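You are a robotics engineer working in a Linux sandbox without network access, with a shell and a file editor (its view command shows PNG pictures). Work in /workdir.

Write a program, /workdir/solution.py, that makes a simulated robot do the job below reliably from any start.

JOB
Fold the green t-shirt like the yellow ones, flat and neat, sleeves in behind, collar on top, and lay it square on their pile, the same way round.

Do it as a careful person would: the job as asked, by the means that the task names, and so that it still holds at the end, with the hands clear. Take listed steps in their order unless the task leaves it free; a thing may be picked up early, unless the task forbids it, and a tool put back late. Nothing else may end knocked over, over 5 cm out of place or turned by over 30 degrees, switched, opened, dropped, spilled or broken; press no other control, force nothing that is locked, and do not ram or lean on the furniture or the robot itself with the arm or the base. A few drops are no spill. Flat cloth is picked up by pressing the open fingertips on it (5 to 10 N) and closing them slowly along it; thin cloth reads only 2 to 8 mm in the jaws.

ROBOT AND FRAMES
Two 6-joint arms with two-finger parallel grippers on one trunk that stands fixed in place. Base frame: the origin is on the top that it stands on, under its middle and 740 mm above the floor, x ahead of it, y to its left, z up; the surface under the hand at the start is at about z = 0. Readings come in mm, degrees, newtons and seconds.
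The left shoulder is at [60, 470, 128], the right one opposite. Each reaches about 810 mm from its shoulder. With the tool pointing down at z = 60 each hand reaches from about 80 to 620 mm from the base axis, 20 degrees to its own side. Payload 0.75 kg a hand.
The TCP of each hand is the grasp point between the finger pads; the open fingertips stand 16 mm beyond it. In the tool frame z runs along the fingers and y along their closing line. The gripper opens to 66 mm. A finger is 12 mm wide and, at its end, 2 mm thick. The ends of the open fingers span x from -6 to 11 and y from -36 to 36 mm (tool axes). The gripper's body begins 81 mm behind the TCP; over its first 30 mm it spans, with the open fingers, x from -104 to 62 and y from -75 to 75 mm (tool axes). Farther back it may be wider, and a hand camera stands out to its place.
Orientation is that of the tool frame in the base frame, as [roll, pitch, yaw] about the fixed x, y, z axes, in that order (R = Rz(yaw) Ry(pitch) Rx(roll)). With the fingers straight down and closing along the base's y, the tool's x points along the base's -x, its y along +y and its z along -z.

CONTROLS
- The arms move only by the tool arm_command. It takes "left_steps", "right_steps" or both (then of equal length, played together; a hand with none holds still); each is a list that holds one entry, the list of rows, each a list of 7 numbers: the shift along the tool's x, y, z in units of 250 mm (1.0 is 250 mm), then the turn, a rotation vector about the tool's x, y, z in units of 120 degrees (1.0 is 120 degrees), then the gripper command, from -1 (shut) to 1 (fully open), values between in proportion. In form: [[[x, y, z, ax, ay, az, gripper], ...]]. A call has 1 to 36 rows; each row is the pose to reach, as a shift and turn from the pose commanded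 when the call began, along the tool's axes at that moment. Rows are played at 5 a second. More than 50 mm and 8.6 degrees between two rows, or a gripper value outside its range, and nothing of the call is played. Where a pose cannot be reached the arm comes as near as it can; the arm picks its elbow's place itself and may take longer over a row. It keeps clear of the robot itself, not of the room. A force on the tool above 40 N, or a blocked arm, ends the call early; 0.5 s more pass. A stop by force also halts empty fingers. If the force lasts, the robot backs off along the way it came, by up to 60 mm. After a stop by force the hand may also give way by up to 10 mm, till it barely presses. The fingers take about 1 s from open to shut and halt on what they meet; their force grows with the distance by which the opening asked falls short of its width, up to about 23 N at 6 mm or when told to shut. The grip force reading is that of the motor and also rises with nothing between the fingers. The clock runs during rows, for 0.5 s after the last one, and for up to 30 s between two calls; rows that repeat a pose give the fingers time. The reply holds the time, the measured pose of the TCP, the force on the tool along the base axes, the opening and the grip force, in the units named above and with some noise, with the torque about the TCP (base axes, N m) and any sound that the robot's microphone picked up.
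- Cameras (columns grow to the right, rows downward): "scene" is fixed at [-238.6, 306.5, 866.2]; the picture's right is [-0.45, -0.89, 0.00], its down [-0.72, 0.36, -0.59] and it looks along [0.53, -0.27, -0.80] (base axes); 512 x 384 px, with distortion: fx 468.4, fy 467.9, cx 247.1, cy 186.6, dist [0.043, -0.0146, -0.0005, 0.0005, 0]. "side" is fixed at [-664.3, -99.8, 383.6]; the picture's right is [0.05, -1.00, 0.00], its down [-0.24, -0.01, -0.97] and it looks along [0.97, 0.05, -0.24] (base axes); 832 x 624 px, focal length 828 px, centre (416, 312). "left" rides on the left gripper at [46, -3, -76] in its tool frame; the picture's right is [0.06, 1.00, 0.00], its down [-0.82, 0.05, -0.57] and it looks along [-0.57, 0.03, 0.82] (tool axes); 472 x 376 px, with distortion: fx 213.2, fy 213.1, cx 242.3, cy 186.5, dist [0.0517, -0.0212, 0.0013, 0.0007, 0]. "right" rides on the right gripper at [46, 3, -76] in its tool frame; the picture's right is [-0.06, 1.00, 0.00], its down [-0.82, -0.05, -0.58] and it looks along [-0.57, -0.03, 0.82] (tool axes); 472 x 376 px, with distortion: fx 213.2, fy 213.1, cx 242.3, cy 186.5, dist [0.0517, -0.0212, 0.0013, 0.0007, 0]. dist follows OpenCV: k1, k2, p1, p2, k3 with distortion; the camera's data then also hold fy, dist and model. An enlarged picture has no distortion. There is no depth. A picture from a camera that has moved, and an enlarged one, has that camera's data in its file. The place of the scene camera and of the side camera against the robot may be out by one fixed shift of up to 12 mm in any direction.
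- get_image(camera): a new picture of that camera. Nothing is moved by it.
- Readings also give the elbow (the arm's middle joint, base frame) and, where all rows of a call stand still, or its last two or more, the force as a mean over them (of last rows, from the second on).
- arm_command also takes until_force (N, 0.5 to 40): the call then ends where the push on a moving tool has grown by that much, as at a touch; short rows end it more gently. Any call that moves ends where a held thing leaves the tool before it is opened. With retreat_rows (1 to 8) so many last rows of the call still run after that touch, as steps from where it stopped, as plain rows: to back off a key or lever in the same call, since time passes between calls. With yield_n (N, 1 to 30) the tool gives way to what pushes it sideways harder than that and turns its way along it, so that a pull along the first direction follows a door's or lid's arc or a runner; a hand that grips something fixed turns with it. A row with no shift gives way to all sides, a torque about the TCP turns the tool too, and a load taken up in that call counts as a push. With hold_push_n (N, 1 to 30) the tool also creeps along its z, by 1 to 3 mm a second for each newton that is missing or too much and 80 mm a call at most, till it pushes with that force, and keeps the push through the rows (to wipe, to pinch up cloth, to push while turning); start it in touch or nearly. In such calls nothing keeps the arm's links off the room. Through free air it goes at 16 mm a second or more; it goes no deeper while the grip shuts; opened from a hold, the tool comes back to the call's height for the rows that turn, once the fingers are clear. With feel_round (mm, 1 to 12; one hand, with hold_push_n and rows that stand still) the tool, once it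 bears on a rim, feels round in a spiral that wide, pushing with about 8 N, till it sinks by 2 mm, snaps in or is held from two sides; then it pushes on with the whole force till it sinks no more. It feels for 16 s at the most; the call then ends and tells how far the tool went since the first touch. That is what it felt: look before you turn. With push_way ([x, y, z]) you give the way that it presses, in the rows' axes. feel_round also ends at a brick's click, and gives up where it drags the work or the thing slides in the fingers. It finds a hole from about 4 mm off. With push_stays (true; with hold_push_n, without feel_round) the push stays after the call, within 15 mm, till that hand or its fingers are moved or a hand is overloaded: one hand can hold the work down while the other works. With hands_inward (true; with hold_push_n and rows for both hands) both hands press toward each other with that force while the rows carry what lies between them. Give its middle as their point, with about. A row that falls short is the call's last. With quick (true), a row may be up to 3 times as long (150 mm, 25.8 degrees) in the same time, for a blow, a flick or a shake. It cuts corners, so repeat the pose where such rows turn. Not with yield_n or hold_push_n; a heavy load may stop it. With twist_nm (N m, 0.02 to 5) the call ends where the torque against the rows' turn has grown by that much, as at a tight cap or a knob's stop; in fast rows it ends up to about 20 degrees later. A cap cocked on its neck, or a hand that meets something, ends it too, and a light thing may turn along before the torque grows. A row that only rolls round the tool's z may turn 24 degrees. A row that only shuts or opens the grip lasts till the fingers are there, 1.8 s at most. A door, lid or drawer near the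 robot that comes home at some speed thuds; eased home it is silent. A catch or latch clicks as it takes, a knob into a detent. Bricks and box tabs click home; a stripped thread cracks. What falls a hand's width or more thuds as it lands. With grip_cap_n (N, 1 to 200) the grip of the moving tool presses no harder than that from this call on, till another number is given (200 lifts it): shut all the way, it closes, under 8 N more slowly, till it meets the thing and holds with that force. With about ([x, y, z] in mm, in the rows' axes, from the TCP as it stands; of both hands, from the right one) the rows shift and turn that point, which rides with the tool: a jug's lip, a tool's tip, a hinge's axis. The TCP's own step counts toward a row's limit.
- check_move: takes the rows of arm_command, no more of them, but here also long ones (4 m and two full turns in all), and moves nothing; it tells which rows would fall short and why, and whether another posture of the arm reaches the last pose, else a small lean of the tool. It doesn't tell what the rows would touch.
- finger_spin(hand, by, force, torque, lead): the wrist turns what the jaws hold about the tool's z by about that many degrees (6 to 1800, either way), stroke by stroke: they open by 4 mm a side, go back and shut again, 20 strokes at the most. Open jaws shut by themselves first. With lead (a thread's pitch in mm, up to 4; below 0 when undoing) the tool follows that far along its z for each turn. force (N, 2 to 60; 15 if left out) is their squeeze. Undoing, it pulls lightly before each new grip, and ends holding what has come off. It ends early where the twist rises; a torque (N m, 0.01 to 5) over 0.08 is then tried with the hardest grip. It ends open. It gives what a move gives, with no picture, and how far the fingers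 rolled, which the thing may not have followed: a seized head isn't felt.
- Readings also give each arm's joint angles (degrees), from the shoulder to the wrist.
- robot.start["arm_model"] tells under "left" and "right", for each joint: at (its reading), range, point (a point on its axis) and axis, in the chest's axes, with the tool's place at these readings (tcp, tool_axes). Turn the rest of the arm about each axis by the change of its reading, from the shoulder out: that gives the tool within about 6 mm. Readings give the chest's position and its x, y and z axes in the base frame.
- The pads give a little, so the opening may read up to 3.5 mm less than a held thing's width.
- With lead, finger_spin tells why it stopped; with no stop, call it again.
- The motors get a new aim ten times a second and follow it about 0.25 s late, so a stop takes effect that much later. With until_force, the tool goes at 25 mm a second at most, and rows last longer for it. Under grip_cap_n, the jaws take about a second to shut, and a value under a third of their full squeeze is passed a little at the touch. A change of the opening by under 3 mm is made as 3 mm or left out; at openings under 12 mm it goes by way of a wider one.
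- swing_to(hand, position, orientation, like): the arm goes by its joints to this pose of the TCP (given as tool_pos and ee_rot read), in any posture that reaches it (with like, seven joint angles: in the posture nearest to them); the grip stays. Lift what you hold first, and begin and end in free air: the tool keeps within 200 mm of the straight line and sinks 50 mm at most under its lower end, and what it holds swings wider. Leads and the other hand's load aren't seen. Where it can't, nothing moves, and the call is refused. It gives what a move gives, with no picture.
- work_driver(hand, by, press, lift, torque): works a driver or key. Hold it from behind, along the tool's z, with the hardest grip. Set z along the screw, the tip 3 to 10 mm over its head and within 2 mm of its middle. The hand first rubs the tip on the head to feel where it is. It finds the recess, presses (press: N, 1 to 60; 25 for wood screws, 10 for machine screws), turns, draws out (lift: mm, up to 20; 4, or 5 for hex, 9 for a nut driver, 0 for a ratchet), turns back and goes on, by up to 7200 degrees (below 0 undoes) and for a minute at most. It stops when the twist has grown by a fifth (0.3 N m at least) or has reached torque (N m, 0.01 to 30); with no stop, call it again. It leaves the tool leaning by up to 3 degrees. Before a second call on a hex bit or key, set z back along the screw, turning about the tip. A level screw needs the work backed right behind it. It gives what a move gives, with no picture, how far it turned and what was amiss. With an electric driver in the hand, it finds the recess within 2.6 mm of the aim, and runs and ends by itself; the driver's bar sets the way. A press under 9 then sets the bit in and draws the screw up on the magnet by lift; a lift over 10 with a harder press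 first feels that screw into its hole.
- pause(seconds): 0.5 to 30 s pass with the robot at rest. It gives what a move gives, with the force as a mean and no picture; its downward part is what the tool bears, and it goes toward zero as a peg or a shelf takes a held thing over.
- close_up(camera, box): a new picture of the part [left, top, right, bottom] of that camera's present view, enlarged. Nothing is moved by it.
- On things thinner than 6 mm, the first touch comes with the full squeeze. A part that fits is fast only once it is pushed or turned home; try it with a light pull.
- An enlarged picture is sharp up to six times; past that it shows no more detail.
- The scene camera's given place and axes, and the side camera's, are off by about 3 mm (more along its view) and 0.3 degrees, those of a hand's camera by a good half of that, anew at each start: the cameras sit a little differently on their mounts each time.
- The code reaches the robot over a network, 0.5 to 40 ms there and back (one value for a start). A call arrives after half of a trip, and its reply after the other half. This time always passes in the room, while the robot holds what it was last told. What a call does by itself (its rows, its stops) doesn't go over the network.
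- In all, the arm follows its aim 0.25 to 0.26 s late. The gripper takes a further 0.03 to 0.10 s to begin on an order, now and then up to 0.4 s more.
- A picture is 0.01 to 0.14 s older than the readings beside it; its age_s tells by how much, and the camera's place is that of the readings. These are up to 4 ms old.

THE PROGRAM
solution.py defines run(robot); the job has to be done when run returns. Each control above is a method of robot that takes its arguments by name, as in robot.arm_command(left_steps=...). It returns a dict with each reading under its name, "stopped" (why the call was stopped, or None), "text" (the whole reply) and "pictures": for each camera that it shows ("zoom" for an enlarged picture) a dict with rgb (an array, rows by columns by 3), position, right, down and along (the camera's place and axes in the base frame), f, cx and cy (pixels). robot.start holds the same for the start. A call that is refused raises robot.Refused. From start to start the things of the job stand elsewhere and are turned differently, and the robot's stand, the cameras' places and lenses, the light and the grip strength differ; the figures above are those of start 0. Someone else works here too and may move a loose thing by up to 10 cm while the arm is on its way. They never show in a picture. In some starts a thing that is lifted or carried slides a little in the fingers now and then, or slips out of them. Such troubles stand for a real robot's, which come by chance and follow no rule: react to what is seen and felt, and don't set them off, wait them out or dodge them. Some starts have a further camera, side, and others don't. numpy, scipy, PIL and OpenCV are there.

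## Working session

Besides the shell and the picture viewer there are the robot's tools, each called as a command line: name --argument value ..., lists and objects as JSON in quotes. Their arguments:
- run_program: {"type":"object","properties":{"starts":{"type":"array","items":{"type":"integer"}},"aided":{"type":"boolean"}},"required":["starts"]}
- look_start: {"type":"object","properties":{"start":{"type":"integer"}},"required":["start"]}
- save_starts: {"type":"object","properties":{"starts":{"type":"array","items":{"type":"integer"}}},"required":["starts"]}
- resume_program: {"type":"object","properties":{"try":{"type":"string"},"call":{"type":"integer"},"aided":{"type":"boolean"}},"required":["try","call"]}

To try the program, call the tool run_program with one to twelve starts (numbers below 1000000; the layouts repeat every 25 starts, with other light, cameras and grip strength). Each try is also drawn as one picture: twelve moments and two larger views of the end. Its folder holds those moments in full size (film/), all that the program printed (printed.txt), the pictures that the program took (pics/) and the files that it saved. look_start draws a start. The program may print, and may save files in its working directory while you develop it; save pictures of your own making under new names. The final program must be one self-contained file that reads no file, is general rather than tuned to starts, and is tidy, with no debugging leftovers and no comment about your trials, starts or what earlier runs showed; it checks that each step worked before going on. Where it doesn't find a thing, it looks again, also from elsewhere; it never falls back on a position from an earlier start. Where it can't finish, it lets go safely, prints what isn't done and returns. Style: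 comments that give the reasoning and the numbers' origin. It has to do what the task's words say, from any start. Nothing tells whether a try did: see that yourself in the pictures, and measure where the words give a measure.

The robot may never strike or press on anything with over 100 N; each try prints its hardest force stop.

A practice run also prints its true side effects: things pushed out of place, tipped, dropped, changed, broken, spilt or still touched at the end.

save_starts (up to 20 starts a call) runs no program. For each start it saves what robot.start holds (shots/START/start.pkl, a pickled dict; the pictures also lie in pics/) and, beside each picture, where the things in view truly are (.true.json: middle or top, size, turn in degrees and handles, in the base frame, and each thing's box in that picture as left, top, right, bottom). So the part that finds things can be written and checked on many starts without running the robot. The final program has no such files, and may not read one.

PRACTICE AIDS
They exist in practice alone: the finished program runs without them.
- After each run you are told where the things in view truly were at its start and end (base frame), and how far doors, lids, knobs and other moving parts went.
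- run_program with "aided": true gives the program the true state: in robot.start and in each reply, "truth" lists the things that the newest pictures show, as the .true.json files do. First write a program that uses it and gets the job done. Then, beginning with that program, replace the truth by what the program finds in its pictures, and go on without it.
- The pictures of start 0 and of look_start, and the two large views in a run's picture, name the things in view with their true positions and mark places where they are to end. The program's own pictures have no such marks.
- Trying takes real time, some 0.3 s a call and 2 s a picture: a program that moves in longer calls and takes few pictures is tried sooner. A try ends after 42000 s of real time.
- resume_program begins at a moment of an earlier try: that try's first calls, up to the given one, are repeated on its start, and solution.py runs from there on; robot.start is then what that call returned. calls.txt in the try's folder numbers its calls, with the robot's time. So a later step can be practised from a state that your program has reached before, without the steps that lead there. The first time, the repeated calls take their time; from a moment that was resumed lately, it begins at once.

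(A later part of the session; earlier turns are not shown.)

```bash
cd /workdir; cat src/f_room.py src/g_skills.py
```

```text
# ------------------------------------------------------------------ the room
# Balls (x, y, z, radius in the tool frame) that hold fingers, rail, camera, bracket and wrist.
BALLS = np.array([(0, 0, -8, 24), (0, 22, -48, 24), (0, -22, -48, 24), (0, 48, -100, 30),
                  (0, -48, -100, 30), (36, 0, -100, 32), (-40, 0, -100, 32), (-80, 0, -100, 28),
                  (0, 0, -150, 45), (0, 0, -200, 48)], float)
# The robot's mast stands on a post at the origin. Radii and heights as the cameras show them.
MAST, POST, POST_TOP, ARM_FOOT, BASKET_RIM = 22., 48., 110., 115., 75.
# How far from its shoulder a hand gets: upright, to pinch, and leaning, to put cloth down.
REACH, LONG_REACH = 610., 700.


def body(hand, q):
    """Middles and radii of the balls round a hand and its forearm at the joint angles q."""
    tcp, axes = forward(hand, q)
    wrist, along = tcp - HAND * axes[:, 2], (rot_z(q[0]) @ rot_y(q[1] + q[2]))[:, 2]
    forearm = wrist - np.outer((60, 120, 180, 240), along)
    return np.vstack([tcp + BALLS[:, :3] @ axes.T, forearm]), np.r_[BALLS[:, 3], [42] * 4]


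def gap_between(one, other):
    return (norm(one[0][:, None] - other[0]) - one[1][:, None] - other[1]).min()


class Room:
    """What the shirt and the hands must keep clear of: wall, basket, pile and the robot's feet."""

    def __init__(self, views):
        self.far, self.pile = far_edge(views), Pile(views)
        self.to_basket = np.full((len(MAP_X), len(MAP_Y)), 1000.)
        self.update(views)

    def update(self, views):
        """Find the basket in these views, and map the free part of the table anew."""
        ahead = (abs(MAP_X - (self.far + 150) / 2) < (self.far - 150) / 2)[:, None]
        pale = np.uint8((fuse(views, paleness, BASKET_RIM - 20) > .3) & ahead)
        patch = largest(cv2.morphologyEx(pale, cv2.MORPH_CLOSE, np.ones((9, 9), np.uint8)), 21)
        if patch.any():
            self.to_basket = signed_distance(filled(cv2.convexHull(np.float32(spots(patch)))[:, 0]))
        table = plane(MAP_X, MAP_Y, 0)[..., :2]
        self.to_pile = signed_distance(filled(self.pile.outline(4)))
        # Behind the robot's post the table may end.
        self.free = np.min([self.to_basket, self.to_pile, self.far - table[..., 0], table[..., 0] + POST,
                            norm(table) - POST] + [norm(table - SHOULDER[h][:2]) - ARM_FOOT for h in HANDS], 0)

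    def ground(self, xy):
        """Height of what the cloth lies on at this point."""
        return self.pile.top if lookup(self.to_pile, [xy])[0] < 0 else 0.

    def clearance(self, balls):
        """How far a body keeps off wall, basket and mast, and all but its fingers off pile and table."""
        middles, radii = balls
        xy, z = middles[:, :2], middles[:, 2]
        solid = np.min([self.far + 12 - xy[:, 0], np.maximum(lookup(self.to_basket, xy), z - BASKET_RIM),
                        np.maximum(norm(xy) - POST, z - POST_TOP), norm(xy) - MAST], 0)
        below = np.minimum(np.maximum(lookup(self.to_pile, xy), z - self.pile.top), z)
        return min((solid - radii).min(), (below - radii)[3:].min())

    def access(self, hand, xy, reach=REACH):
        """By how many mm points on the table lie within the part where this hand can work."""
        out = norm(xy - SHOULDER[hand][:2])
        return np.min([reach - out, out - ARM_FOOT - 40, self.far - 50 - xy[..., 0], norm(xy) - POST - 25,
                       lookup(self.to_basket, xy) - 50], 0)

    def place(self, outline, visits, headings, curtain=()):
        """Origin and heading that give an outline the most room, with its visits in reach.

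        A visit is a hand, a point in the outline's frame and that hand's reach there. Where the cloth
        hangs down before it is laid (the line curtain), it must be ahead of the mast.
        """
        rim = along(np.vstack([outline, outline[:1]]), 30)
        cover = np.vstack([rim] + [rim.mean(0) + part * (rim[::2] - rim.mean(0)) for part in (.25, .6)])
        origins = plane(np.arange(90, self.far, 7.5), np.arange(-400, 400, 7.5), 0)[..., :2].reshape(-1, 2)
        options = []
        for turn in headings:
            margins = [lookup(self.free, origins[:, None] + placed(cover, 0, turn)).min(1)]
            # Cloth may brush a thing but a hand must get there: its margins count double.
            margins += [2 * self.access(hand, origins + placed(point, 0, turn), reach)
                        for hand, point, reach in visits]
            if len(curtain):
                hanging = origins[:, None] + placed(along(curtain, 30), 0, turn)
                margins.append(np.maximum(hanging[..., 0], abs(hanging[..., 1])).min(1) - POST)
            score = -special.logsumexp(-np.array(margins) / 10, axis=0)    # a soft minimum
            options.append((score.max(), turn, score.argmax()))
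        _, turn, best = max(options)
        return Lie(origins[best].astype(float), turn)


# -------------------------------------------------------------------- skills
# Fingertips (x, y, z), yaw and lean of the right hand; the left one mirrors it. The tour shows
# wall and table from varied wrist angles, for the calibration. From the first lookout a hand sees
# the table under it and, between its fingers, the middle; from the second it sees the middle whole.
TOUR = [(380, -170, 190, 45, 0), (330, -130, 160, 75, 20), (190, -210, 280, 140, 0),
        (190, -220, 290, 65, 0), (350, -300, 290, -5, 0), (340, -230, 300, 40, 0)]
LOOKOUTS = [(380, -300, 330, 90, 0), (380, -240, 350, 90, 22)]
# The leans to choose from for a hand that holds cloth; x is away from its shoulder.
LEANS = np.array([(0, 0)] + [size * unit(way) for size in range(15, 110, 15)
                             for way in range(0, 360, 30) if size <= 60 or unit(way)[0] > .4])
CLOTH = 4.       # thickness of the shirt lying flat, back and front together
PRESS = 6.       # the arm gives about 1.5 N a mm, so aiming this far under the cloth presses with 9 N
JAWS = 38.       # opening for a pinch: it takes in a corner and little else
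ROOMY = 25.      # a gap that leaves room for the arms' lag and for the cameras' error


def mirrored(hand, x, y, z, yaw, lean):
    return Pose((x, -y * SIDE[hand], z), -yaw * SIDE[hand], lean * unit(-yaw * SIDE[hand]))


def green_mask(views, height=CLOTH):
    mask = largest(fuse(views, greenness, height) > 0)
    if mask.sum() * CELL ** 2 < 50 ** 2:
        raise Setback('the green shirt is not in view')
    return mask


def crowding(gap):
    """The cost of a gap: nothing where it is roomy, steeply more as it closes."""
    return (np.maximum(ROOMY - gap, 0) / 8) ** 2 + 10 * np.maximum(3 - gap, 0)


class Skills:
    """Looking, pinching, carrying and letting go."""

    def __init__(self, robot):
        self.robot, self.arms, self.errors = robot, Arms(robot), {}
        self.room, self.views = None, []

    def pictures(self, *cameras):
        views = []
        for camera in cameras:
            picture = self.robot.get_image(camera=camera)['pictures'][camera]
            views.append(View(camera, picture, self.arms.reading))
            if camera in self.errors:
                views[-1].correct(self.errors[camera])
        return views

    def go(self, poses):
        """Take empty hands to poses: straight, or by a detour, or one after the other.

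        The still row at the end lets the arms settle, for a picture is older than its readings.
        """
        now = {h: self.arms.pose[h] for h in poses}
        up = {h: p.moved(z=max(120 - p.tip[2], 0)) for h, p in now.items()}
        ahead = {h: p.but(tip=np.maximum(p.tip, (240, -np.inf, 200))) for h, p in now.items()}
        back = {h: p.moved(-110 * unit(azimuth(h, p.tip))) for h, p in up.items()}
        routes = [[up, poses], [up, ahead, poses], [back, poses]]
        routes += [[{h: via[h]} for h in order for via in (detour, poses)]
                   for detour in (up, ahead, back) for order in itertools.permutations(poses)]
        for route in routes:
            with contextlib.suppress(Blocked):
                return self.arms.move(*route, poses)
        raise Blocked('a hand finds no free way')

    def view_from(self, poses):
        self.go(poses)
        return self.pictures(*poses)

    def get_bearings(self):
        """Calibrate the hands and their cameras, and find wall, basket and pile."""
        views = []
        for stop in TOUR + LOOKOUTS:
            views += self.view_from({h: mirrored(h, *stop) for h in HANDS})
        views += self.pictures('scene')
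        # The wall stands about a finger's width behind the table's edge.
        errors, agreeing = calibrate(views, far_edge(views) + 15)
        if agreeing < 100:
            raise Setback('the cameras do not agree with each other')
        self.errors = errors
        self.arms.offsets = {h: errors[h][6:] for h in HANDS}
        self.room = self.arms.room = Room(views)
        self.views = views

    def free_hands(self):
        return [h for h in HANDS if self.arms.pose[h].opening > 0]

    def rest(self, *hands):
        home = {h: mirrored(h, *LOOKOUTS[0]) for h in hands}
        self.go({h: p for h, p in home.items() if norm(p.tip - self.arms.pose[h].tip) > 1})

    def survey(self):
        """Look at the table with the free hands; gives the map of the shirt."""
        hands = self.free_hands()
        self.rest(*hands)
        self.views = self.pictures('scene', *hands)
        self.views += self.view_from({h: mirrored(h, *LOOKOUTS[1]) for h in hands})
        return green_mask(self.views)

    def look_at(self, hand, xy, distance=330.):
        """A picture that has this point amid its clear band, as steep as the arm can make it."""
        yaw = azimuth(hand, xy)
        for lean in range(0, 60, 5):
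            # The camera is 92 mm behind the fingertips and 46 mm beside them; the band
            # above the fingers has its middle 10 degrees ahead of the tool's axis.
            camera = at(xy, 0) - distance * tool_axes(yaw, (lean + 10) * unit(yaw))[:, 2]
            pose = Pose(camera + tool_axes(yaw, lean * unit(yaw)) @ (-46, 0, 92), yaw, lean * unit(yaw))
            if self.arms.joints_for(hand, pose, 0) is not None:
                with contextlib.suppress(Blocked):
                    return self.view_from({hand: pose})
        return []

    def postures(self, hand, tip, yaw, opening):
        """Poses in which to pinch at tip, as (cost, pose, body), best first.

        The jaws should close across yaw. Leaning about their closing line keeps both tips on the
        cloth and adds reach; turning off yaw does too, and both make room for the other hand.
        """
        found, straight = [], azimuth(hand, tip)
        for turn, lean in itertools.product(range(-180, 180, 15), range(-30, 60, 10)):
            off, twist = wrap(turn, 180), wrap(yaw + turn - straight)
            if abs(twist) > 150 or abs(off) > 60:
                continue
            pose = Pose(tip, straight + twist, lean * unit(straight + twist), opening)
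            joints = [self.arms.joints_for(hand, pose.moved(z=z), 0) for z in (20, -10)]
            if all(q is not None for q in joints):
                balls = body(hand, joints[1] + self.arms.offsets[hand])
                cost = (off / 20) ** 2 + (lean / 25) ** 2 + (twist / 100) ** 2
                found.append((cost + crowding(self.room.clearance(balls) + 10), pose, balls))
        if not found:
            raise Blocked(f'the {hand} hand cannot reach {np.round(tip)}')
        return sorted(found, key=lambda option: option[0])[:30]

    def aim(self, finders, views):
        """The best poses for the finders' points that keep the two hands clear of each other."""
        mask = green_mask(views)
        found = {h: find(mask) for h, find in finders.items()}
        options = [self.postures(h, at(found[h][0], self.room.ground(found[h][0])), found[h][1], JAWS)
                   if h in found else [(0, None, self.arms.body(h))] for h in HANDS]
        pair = min(itertools.product(*options),
                   key=lambda p: p[0][0] + p[1][0] + crowding(gap_between(p[0][2], p[1][2])))
        return {h: option[1] for h, option in zip(HANDS, pair) if h in found}

    def pinch(self, finders):
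        """Pinch the cloth. A finder (one for each hand) gives a point and a yaw from the shirt's map."""
        for harder in (0, 2, 4):
            # A last look from close by sharpens the aim, and shows if the shirt was moved meanwhile.
            planned = self.aim(finders, self.views)
            self.views += self.view_from({h: p.moved(-1.8 * p.lean, 130, opening=OPEN)
                                          for h, p in planned.items()})
            self.nip(self.aim(finders, self.views), PRESS + harder)
            finders = {h: find for h, find in finders.items() if not self.arms.holds(h)}
            if not finders:
                return
            self.release(*finders)
            self.survey()
        raise Setback('the cloth could not be pinched')

    def nip(self, poses, press):
        """Press the open fingertips on the cloth, shut them along it and lift it a little."""
        arms = self.arms
        arms.move({h: p.moved(z=55) for h, p in poses.items()},
                  {'step': 20, **{h: p.moved(z=16) for h, p in poses.items()}})
        # Friction holds each hand some millimetres off its aim, and will do so again on the way down.
        poses = {h: p.moved(np.clip(p.tip - arms.tip(h), -8, 8)[:2], -2) for h, p in poses.items()}
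        arms.move({'step': 9, **poses})
        poses = {h: p.but(tip=at(p.tip, arms.tip(h)[2] - press)) for h, p in poses.items()}
        arms.move(poses, *({h: p.but(opening=p.opening * part) for h, p in poses.items()} for part in (.5, 0)),
                  {'step': 15, **{h: p.moved(z=40, opening=0) for h, p in poses.items()}})

    def leanings(self, hand, pose):
        """The leans with which a hand reaches a pose: the poses, their costs and their bodies."""
        found = []
        for lean in placed(LEANS, 0, azimuth(hand, pose.tip)):
            q = self.arms.joints_for(hand, pose.but(lean=lean), 0)
            if q is not None:
                balls = body(hand, q + self.arms.offsets[hand])
                cost = (norm(lean) / 35) ** 2 + (q[3] / 70) ** 2 + crowding(self.room.clearance(balls))
                found.append((pose.but(lean=lean), cost, balls))
        if not found:
            raise Blocked(f'the {hand} hand cannot reach {pose.tip.round()}')
        return list(zip(*found))

    def path_through(self, stations):
        """Poses at most 150 mm apart through the stations. The jaws turn as the cloth does."""
        def facing(tips):
            return heading(tips[L] - tips[R]) if len(tips) == 2 else azimuth(*next(iter(tips.items())))

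        path = [{h: self.arms.pose[h] for h in stations[0]}]
        for station in stations:
            start = {h: p.tip for h, p in path[-1].items()}
            count = 1 + int(max(norm(station[h] - start[h]) for h in start) / 150)
            for part in np.arange(1, count + 1) / count:
                tips = {h: start[h] + part * (station[h] - start[h]) for h in start}
                turn = wrap(facing(tips) - facing({h: p.tip for h, p in path[-1].items()}))
                # The wrist rolls 175 degrees either way; leaning may use up the last 35 of them.
                path.append({h: p.but(tip=tips[h], yaw=np.clip(p.yaw + turn, azimuth(h, tips[h]) - 140,
                                                               azimuth(h, tips[h]) + 140))
                             for h, p in path[-1].items()})
        return path[1:]

    def guide(self, *stations, step=40.):
        """Take the held cloth through stations (hand -> fingertips), and check that it is still held.

        Each hand in turn gets the cheapest smooth run of leans that keeps it clear of the other.
        """
        hands, path = list(stations[0]), self.path_through(stations)
        options = {h: [self.leanings(h, poses[h]) for poses in path] for h in hands}
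        bodies = {h: [None if h in hands else self.arms.body(h)] * len(path) for h in HANDS}
        for hand in hands + hands[:-1]:
            total, leans, came_from = np.zeros(1), [self.arms.pose[hand].lean], []
            for (poses, costs, balls), other in zip(options[hand], bodies[OTHER[hand]]):
                before, leans = leans, np.array([p.lean for p in poses])
                steps = total + (norm(leans[:, None] - before) / 22) ** 2
                came_from.append(steps.argmin(1))
                total = steps.min(1) + costs + [crowding(gap_between(b, other)) if other else 0 for b in balls]
            best = total.argmin()
            for n in reversed(range(len(path))):
                path[n][hand], _, bodies[hand][n] = (column[best] for column in options[hand][n])
                best = came_from[n][best]
        self.arms.move(*path, step=step)
        for hand in hands:
            if not self.arms.holds(hand):
                raise Setback(f'the {hand} hand has lost the cloth')

    def carry(self, aims):
        """Take both hands up to the aims, rising first so that the cloth is not dragged over things.

        They turn about their middle, which keeps the cloth spread between them.
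        """
        now, stations = {h: self.arms.pose[h].tip for h in HANDS}, []
        middles = np.array([(tips[L] + tips[R])[:2] / 2 for tips in (now, aims)])
        spans = np.array([(tips[L] - tips[R])[:2] for tips in (now, aims)])
        turn = wrap(heading(spans[1]) - heading(spans[0]))
        for part, rise in ((.1, .35), (.35, .75), (.7, .95), (1, 1)):
            middle = middles[0] + part * (middles[1] - middles[0])
            half = unit(heading(spans[0]) + part * turn) * np.interp(part, (0, 1), norm(spans)) / 2
            stations.append({h: at(middle + SIDE[h] * half, max(rise * aims[h][2], now[h][2] * (1 - part)))
                             for h in HANDS})
        self.guide(*stations, step=45)

    def release(self, *hands):
        """Open, and rise slowly at first so that the cloth drops off the fingers."""
        opened = {h: self.arms.pose[h].but(opening=max(JAWS - 8, self.arms.pose[h].opening)) for h in hands}
        self.arms.move(opened, {'step': 20, **{h: p.moved(-.5 * p.lean, 40) for h, p in opened.items()}})
```

```bash
cd /workdir; cat src/h_shirt.py src/i_job.py
```

```text
# ----------------------------------------------------------------- the shirt
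# Its own frame: a runs from the hem to the collar, b to the left of that. It is laid with the collar
# to the robot's left, so b > 0 is the near side. The outline was measured on the shirt lying flat.
HEM, ARMPIT, CUFF, SLEEVE = np.array([(0., 156.), (250., 156.), (238., 197.), (312., 247.)])
SEAM, COLLAR_TIP, NAPE = np.array([(380., 152.), (423., 52.), (411., 20.)])
FAR = np.array([1, -1])    # mirrors a point to the far side
INSET = 14.                # an edge or corner is pinched this far in
# Stretches of the outline by which the shirt is recognised. Each has the cloth on its right.
SHOULDER_RIM = np.array([CUFF, SLEEVE, SEAM, COLLAR_TIP, NAPE, NAPE * FAR, COLLAR_TIP * FAR])
HEM_RIM = np.array([(120, -HEM[1]), HEM * FAR, HEM, (120, HEM[1])])
CORNER_RIM = np.array([(0, 20), HEM, (170, HEM[1])])
NECK_RIM = SHOULDER_RIM[2:]
FITS = 4.8    # mm; a rim that is there is missed by less on average, the best other place by more


def below_shoulder(b):
    """The point to pinch on the shoulder line, so far from the shirt's middle."""
    return np.array([np.interp(b, (COLLAR_TIP[1], SEAM[1]), (COLLAR_TIP[0], SEAM[0])) - INSET - 3, b])


def probes(rim):
    """Points 5 mm outside and inside of a rim, and their signed distances from the cloth's edge."""
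    points = along(rim)
    ahead = np.diff(np.vstack([points, rim[-1]]), axis=0)
    outward = placed(ahead / norm(ahead)[:, None], 0, 90)
    return np.vstack([points + 5 * outward, points - 5 * outward]), np.repeat((5, -5), len(points))


def refit(mask, rim, lie):
    """The lie near the given one that puts a rim on the mask's outline, and its mean miss in mm."""
    distance, (points, expected) = signed_distance(mask), probes(rim)
    middle = points.mean(0)

    def misses(x):
        return lookup(distance, placed(points - middle, x[:2], x[2] / 2)) - expected

    x = np.r_[lie.world(middle), lie.turn * 2]    # a degree moves the rim by about 2 mm
    for scale in (15, 3):
        x = optimize.least_squares(misses, x, loss='cauchy', f_scale=scale, diff_step=1e-3).x
    return Lie(placed(-middle, x[:2], x[2] / 2), x[2] / 2), np.minimum(abs(misses(x)), 20).mean()


def recognise(mask, rim, turns):
    """Like refit, but the rim may lie anywhere on the mask's outline, at any of these headings."""
    distance, (points, expected) = signed_distance(mask), probes(rim)
    outline, anchor = outline_of(mask), rim[len(rim) // 2]
    options = []
    for turn in turns:
        found = lookup(distance, outline[:, None] + placed(points[::3] - anchor, 0, turn))
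        miss = np.minimum(abs(found - expected[::3]), 20).mean(1)
        options.append((miss.min(), turn, miss.argmin()))
    _, turn, best = min(options)
    return refit(mask, rim, Lie(outline[best] - placed(anchor, 0, turn), turn))


def point_on(rim, lie, point, yaw=0.):
    """A finder for a point of the shirt's own frame, told by the rim next to it."""
    def find(mask):
        now, miss = refit(mask, rim, lie)
        if miss > FITS + 1.5:
            raise Setback('the shirt no longer lies as it did')
        return now.world(point), now.turn + yaw
    return find


def corner_toward(direction, near, radius):
    """A finder for the cloth's outermost corner toward a heading, within radius of a point."""
    def find(mask):
        points, outline = spots(mask), outline_of(mask)
        close = outline[norm(outline - near) < radius]
        if len(close) < 8:
            raise Setback('a corner of the shirt is not where it should be')
        reach = close @ unit(direction)
        tip = close[(reach > reach.max() - CELL) & (norm(close - close[reach.argmax()]) < 12)].mean(0)
        outward = heading(tip - points[norm(points - tip) < 30].mean(0))
        return tip - INSET * unit(outward), outward
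    return find


def edges(mask, lie, stations):
    """The least and the greatest b of the cloth at each of these values of a."""
    across = np.arange(-300., 300)
    on = lookup(np.float32(mask), lie.world(plane(stations, across, 0)[..., :2].reshape(-1, len(across), 2))) > .5
    return across[on.argmax(1)], across[::-1][on[:, ::-1].argmax(1)]


# ------------------------------------------------------------------- the job
# This cloth is limp: whatever lies outside the line between the two hands flops over. So each hold
# lays open what the next one needs, until the hands have the two ends of a side's fold.
HIGH = 545.        # the shirt hangs free from any of its points
STRETCH = 12.      # friction keeps two hands about this much closer than they are told to be
DIAGONAL = norm(SLEEVE - HEM * FAR) - 2 * INSET + STRETCH
TAPER = 5.         # the folded strip is this much narrower a side at the hem, which is to be hidden
LOOP = 3.          # cloth that each half of a fold's round takes up
WAD = 15.          # cloth between the fingertips and the crest of the fold that they hold
ROUND = 3.         # the pile's rounded edges reach this far beyond the outline of its top
TURNING = 150.
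LEAD = 85.
CLOSING = 90.
PEEL = 0.


class Folder(Skills):
    """The steps of the job. Each ends in a state that it has checked, or raises Setback."""

    def take_corner(self):
        """Pinch the corner that sticks out farthest; gives the hand that has it."""
        mask = self.survey()
        outline, middle = outline_of(mask), spots(mask).mean(0)
        within = {h: self.room.access(h, outline) > -10 for h in HANDS}
        out = norm(outline - middle) * (within[L] | within[R])
        if not out.any():
            raise Setback('the shirt is out of reach')
        hand, corner = L if within[L][out.argmax()] else R, outline[out.argmax()]
        self.pinch({hand: corner_toward(heading(corner - middle), corner, 25)})
        return hand

    def trail(self, hand):
        """Let the shirt hang from one hand, then draw its lowest end out on the table."""
        lie = self.room.place(np.array([(-40, -70), (220, -70), (220, 70), (-40, 70)]),
                              [(hand, (0, 0), 590), (OTHER[hand], (0, 0), REACH), (hand, (330, 0), REACH)],
                              SIDE[hand] * np.arange(90, 151, 15))
        tip = self.arms.pose[hand].tip
        self.guide({hand: at(tip, 130)}, {hand: np.maximum(tip, (170, -np.inf, 330))},
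                   {hand: at(lie.world((-20, 0)), HIGH)}, step=48)
        self.guide({hand: at(lie.world((330, 0)), 260)}, step=35)
        return lie

    def take_far_corners(self, hand):
        """From a hold with one hand to two far-apart corners in both.

        Wherever a shirt is held, a corner hangs lowest; from a corner, it is an opposite one.
        """
        for _ in range(3):
            lie = self.trail(hand)
            self.survey()
            # To the scene camera, the part that still hangs would seem to lie beyond the lowest end.
            self.views = [view for view in self.views if view.camera in HANDS]
            self.pinch({OTHER[hand]: corner_toward(lie.turn + 180, lie.origin, 220)})
            # A dragged cloth that rises to a hand is longer than its span by 0.7 of that rise.
            held = self.arms.pose[hand].tip
            if norm((held - self.arms.pose[OTHER[hand]].tip)[:2]) + .7 * held[2] > DIAGONAL - 60:
                return
            self.guide({hand: at(held, 60)})
            self.release(hand)
            self.rest(hand)
            hand = OTHER[hand]
        raise Setback('no two corners of the shirt were found')

    def lay(self, ends):
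        """Let the shirt hang between the hands, and lay it down moving away from the robot.

        It hangs up to 330 mm deep. The hands go a little farther than that, so it is dragged smooth.
        """
        back = unit(heading(ends[L] - ends[R]) + 90)
        self.carry({h: at(ends[h] + 410 * back, 385) for h in HANDS})
        self.guide({h: at(ends[h], 15) for h in HANDS}, step=35)

    def lay_diagonal(self):
        half = np.array([(10, 250), (-230, 170), (-330, 130)])
        ends = {h: np.array([0, SIDE[h] * DIAGONAL / 2]) for h in HANDS}
        visits = [(h, ends[h], LONG_REACH) for h in HANDS] + [(L, (-220, 90), REACH), (R, (-320, -140), REACH)]
        lie = self.room.place(np.vstack([half, half[::-1] * FAR]), visits, range(-30, 31, 5),
                              [ends[h] - (410, 0) for h in HANDS])
        self.lay({h: lie.world(ends[h]) for h in HANDS})
        return lie

    def tell_lay(self, lie):
        """What lies open in front of the held line: a shoulder (its sleeve left or right), or the hem."""
        mask = self.survey()
        # The diagonal runs 50 degrees off the shirt's axis.
        kinds = {R: (SHOULDER_RIM, 140), L: (SHOULDER_RIM[::-1] * FAR, -140), 'hem': (HEM_RIM, 0)}
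        found = {kind: recognise(mask, rim, lie.turn + turn + np.arange(-20, 21, 5))
                 for kind, (rim, turn) in kinds.items()}
        kind = min(found, key=lambda k: found[k][1])
        return kind if found[kind][1] < FITS else None, found[kind][0]

    def take_side(self):
        """From far corners to one side: the collar's tip in the left hand, the hem's corner in the right."""
        for _ in range(4):
            lie = self.lay_diagonal()
            self.release(L)
            kind, shirt = self.tell_lay(lie)
            if kind == R:      # the right hand has the hem's corner under this sleeve
                return self.pinch({L: point_on(SHOULDER_RIM, shirt, below_shoulder(62))})
            if kind == L:      # the right hand has the other sleeve; held by both, the hem lies open
                self.pinch({L: corner_toward(shirt.turn - 80, shirt.world(SLEEVE * FAR), 35)})
            elif kind == 'hem':
                self.release(R)
                self.rest(R)
                self.pinch({L: corner_toward(lie.turn + 80, lie.world((0, DIAGONAL / 2)), 80),
                            R: corner_toward(shirt.turn - 135, shirt.world(HEM * FAR), 40)})
            else:
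                self.take_far_corners(R)
        raise Setback('the corners of the shirt could not be told apart')

    def lay_side(self):
        """Lay the shirt down by one side, which turns it over and leaves the near side flat."""
        ends = {L: below_shoulder(62) * FAR + (STRETCH, 0), R: (HEM + INSET * unit(-45)) * FAR}
        outline = np.array([HEM * FAR, HEM, ARMPIT, CUFF, SLEEVE, SEAM, COLLAR_TIP, COLLAR_TIP * FAR])
        visits = [(h, ends[h], LONG_REACH) for h in HANDS] + [(L, (390, 97), REACH), (R, (10, 97), REACH)]
        back = unit(heading(ends[L] - ends[R]) + 90)
        lie = self.room.place(outline, visits, range(70, 131, 5), [ends[h] + 410 * back for h in HANDS])
        self.lay({h: lie.world(ends[h]) for h in HANDS})
        self.release(*HANDS)
        return lie

    def find_ends(self, lie):
        """The shirt's lie as told by the near corner of its hem, and as told by its neck."""
        mask = self.survey()
        (hem, hem_miss), (neck, neck_miss) = (recognise(mask, rim, lie.turn + np.arange(-20, 21, 5))
                                              for rim in (CORNER_RIM, NECK_RIM))
        self.views += self.look_at(L, neck.world((380, 0)), 230)
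        if max(hem_miss, neck_miss) > FITS or norm(hem.world(COLLAR_TIP) - neck.world(COLLAR_TIP)) > 90:
            raise Setback('the shirt does not lie flat')
        return hem, neck

    def front_up(self, neck):
        return True

    def spread(self):
        """End with the shirt on its back and its near side flat."""
        for _ in range(3):
            hem, neck = self.find_ends(self.lay_side())
            if self.front_up(neck):
                return hem, neck
            self.pinch({L: point_on(NECK_RIM, neck, below_shoulder(62)),
                        R: point_on(CORNER_RIM, hem, HEM + INSET * unit(-45), -45)})
        raise Setback('the shirt would not lie on its back')

    def fold_sides(self, hem, neck):
        """Fold both sides in behind, in one move.

        Lifted by the line of its near fold, the shirt hangs with that side behind it. The other side
        is laid down first, moving away; then the hands turn back and lay the middle on top of it.
        """
        width = self.room.pile.width + 2 * ROUND
        edge = {L: width / 2, R: width / 2 - TAPER}
        held = {L: below_shoulder(edge[L] + LOOP), R: np.array([INSET, edge[R] + LOOP])}
        self.pinch({L: point_on(NECK_RIM, neck, held[L]), R: point_on(CORNER_RIM, hem, held[R])})
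        # Where the fingertips would end if they went on to lay the shirt down whole.
        whole = {h: WAD - 3 * edge[h] - 2 * LOOP for h in HANDS}
        path = [({h: whole[h] + 420 for h in HANDS}, 375), ({h: whole[h] + LEAD for h in HANDS}, TURNING),
                ({h: -.75 * edge[h] for h in HANDS}, 145), ({h: .15 * edge[h] for h in HANDS}, 50),
                ({h: edge[h] - WAD for h in HANDS}, 14)]
        path = [({h: (held[h][0] + SIDE[h] * STRETCH / 2, b[h]) for h in HANDS}, z) for b, z in path]
        outline = np.array([(-10, -130), (-10, 100), (200, 100), (SLEEVE[0], 150), (430, 100), (430, -130)])
        visits = [(h, path[n][0][h], LONG_REACH + 30) for h in HANDS for n in (1, -1)]
        visits += [(h, (200, SIDE[h] * 80), REACH) for h in HANDS]
        lie = self.room.place(outline, visits, range(25, 81, 5), list(path[0][0].values()))
        stations = [{h: at(lie.world(points[h]), z) for h in HANDS} for points, z in path]
        self.carry(stations[0])
        self.guide(stations[1], step=32)
        self.guide(*stations[2:], step=28)
        self.release(*HANDS)
        return lie

    def find_strip(self, lie):
        """The folded strip's lie, by its edges and the tips of its collar."""
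        mask = self.survey()
        stations = np.arange(30., 380, 10)
        low, high = edges(mask, lie, stations)
        slope, offset = np.polyfit(stations, (low + high) / 2, 1)
        lie = Lie(lie.world((0, offset)), lie.turn + np.degrees(np.arctan(slope)))
        cloth = lie.own(spots(mask))
        collar = cloth[abs(cloth[:, 1]) < 70, 0].max()
        return Lie(lie.world((collar - COLLAR_TIP[0], 0)), lie.turn)

    def find_pile(self):
        """Look at the pile again from above: it may have been moved."""
        pile = self.room.pile
        views = [view for end in (-1, 1)
                 for view in self.look_at(R, pile.middle + end * 50 * unit(azimuth(R, pile.middle)), 400)]
        self.rest(R)
        return views + self.pictures('scene')

    def stack(self, lie):
        """Lift the strip by the line of its last fold, and lay both halves on the pile, collar on top."""
        pile = self.room.pile = Pile(self.find_pile(), self.room.pile)
        self.room.update([])
        length = pile.length + 2 * ROUND
        fold = COLLAR_TIP[0] - length - LOOP

        def by_edge(hand):
            def find(mask):
                edge = np.median(edges(mask, lie, fold + np.arange(-30, 31, 10))[hand == L])
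                return lie.world((fold, edge - SIDE[hand] * (INSET + 3))), lie.turn + CLOSING
            return find

        self.pinch({h: by_edge(h) for h in HANDS})
        taken = {h: self.arms.pose[h].tip for h in HANDS}
        on_pile, apart = Lie(pile.middle, pile.heading), norm(taken[L] - taken[R]) + STRETCH / 2

        def over(ahead, height):
            return {h: at(on_pile.world((ahead, SIDE[h] * apart / 2)), pile.top + height) for h in HANDS}

        self.guide({h: at(taken[h][:2] + PEEL * unit(lie.turn), length + 25) for h in HANDS}, step=30)
        self.carry(over(length / 2 + 55, length + 25))
        # The mast can keep the left arm from the pile's near end; the right hand then does the rest.
        for short in range(0, 100, 15):
            with contextlib.suppress(Blocked):
                end = WAD + short - length / 2
                self.guide(over(end + 30, 32), over(end, 24), step=26)
                return self.release(*HANDS)
        raise Blocked('the pile is out of reach')

    def inspect(self):
        self.survey()
        self.views += self.find_pile()

    def let_go(self):
        """Put whatever is held down on the free table, and take the hands away."""
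        arms = self.arms
        shut = [h for h in HANDS if arms.pose[h].opening == 0]
        lifted = [h for h in shut if arms.holds(h) and arms.pose[h].tip[2] > 110]
        with contextlib.suppress(Setback):
            if len(lifted) == 2:
                self.guide({h: at(arms.pose[h].tip, 80) for h in HANDS})
                lifted = []
        with contextlib.suppress(Setback):
            self.release(*(h for h in shut if h not in lifted[:1]))
        with contextlib.suppress(Setback):
            self.rest(*self.free_hands())
        for hand in lifted[:1]:
            with contextlib.suppress(Setback):
                spot = self.room.place(np.array([(-150, -150), (150, -150), (150, 150), (-150, 150)]),
                                       [(h, (0, 0), 580) for h in HANDS], [0]).origin
                self.guide({hand: at(spot, 400)}, {hand: at(spot, 70)})
            with contextlib.suppress(Setback):
                self.release(hand)
                self.rest(hand)


def run(robot):
    folder = Folder(robot)
    folder.get_bearings()
    for attempt in range(ATTEMPTS):
        try:
            folder.take_far_corners(folder.take_corner())
            folder.take_side()
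            folder.stack(folder.find_strip(folder.fold_sides(*folder.spread())))
            folder.inspect()
            return
        except Setback as setback:
            print(f'Setback: {setback}')
            folder.let_go()


ATTEMPTS = 2
```

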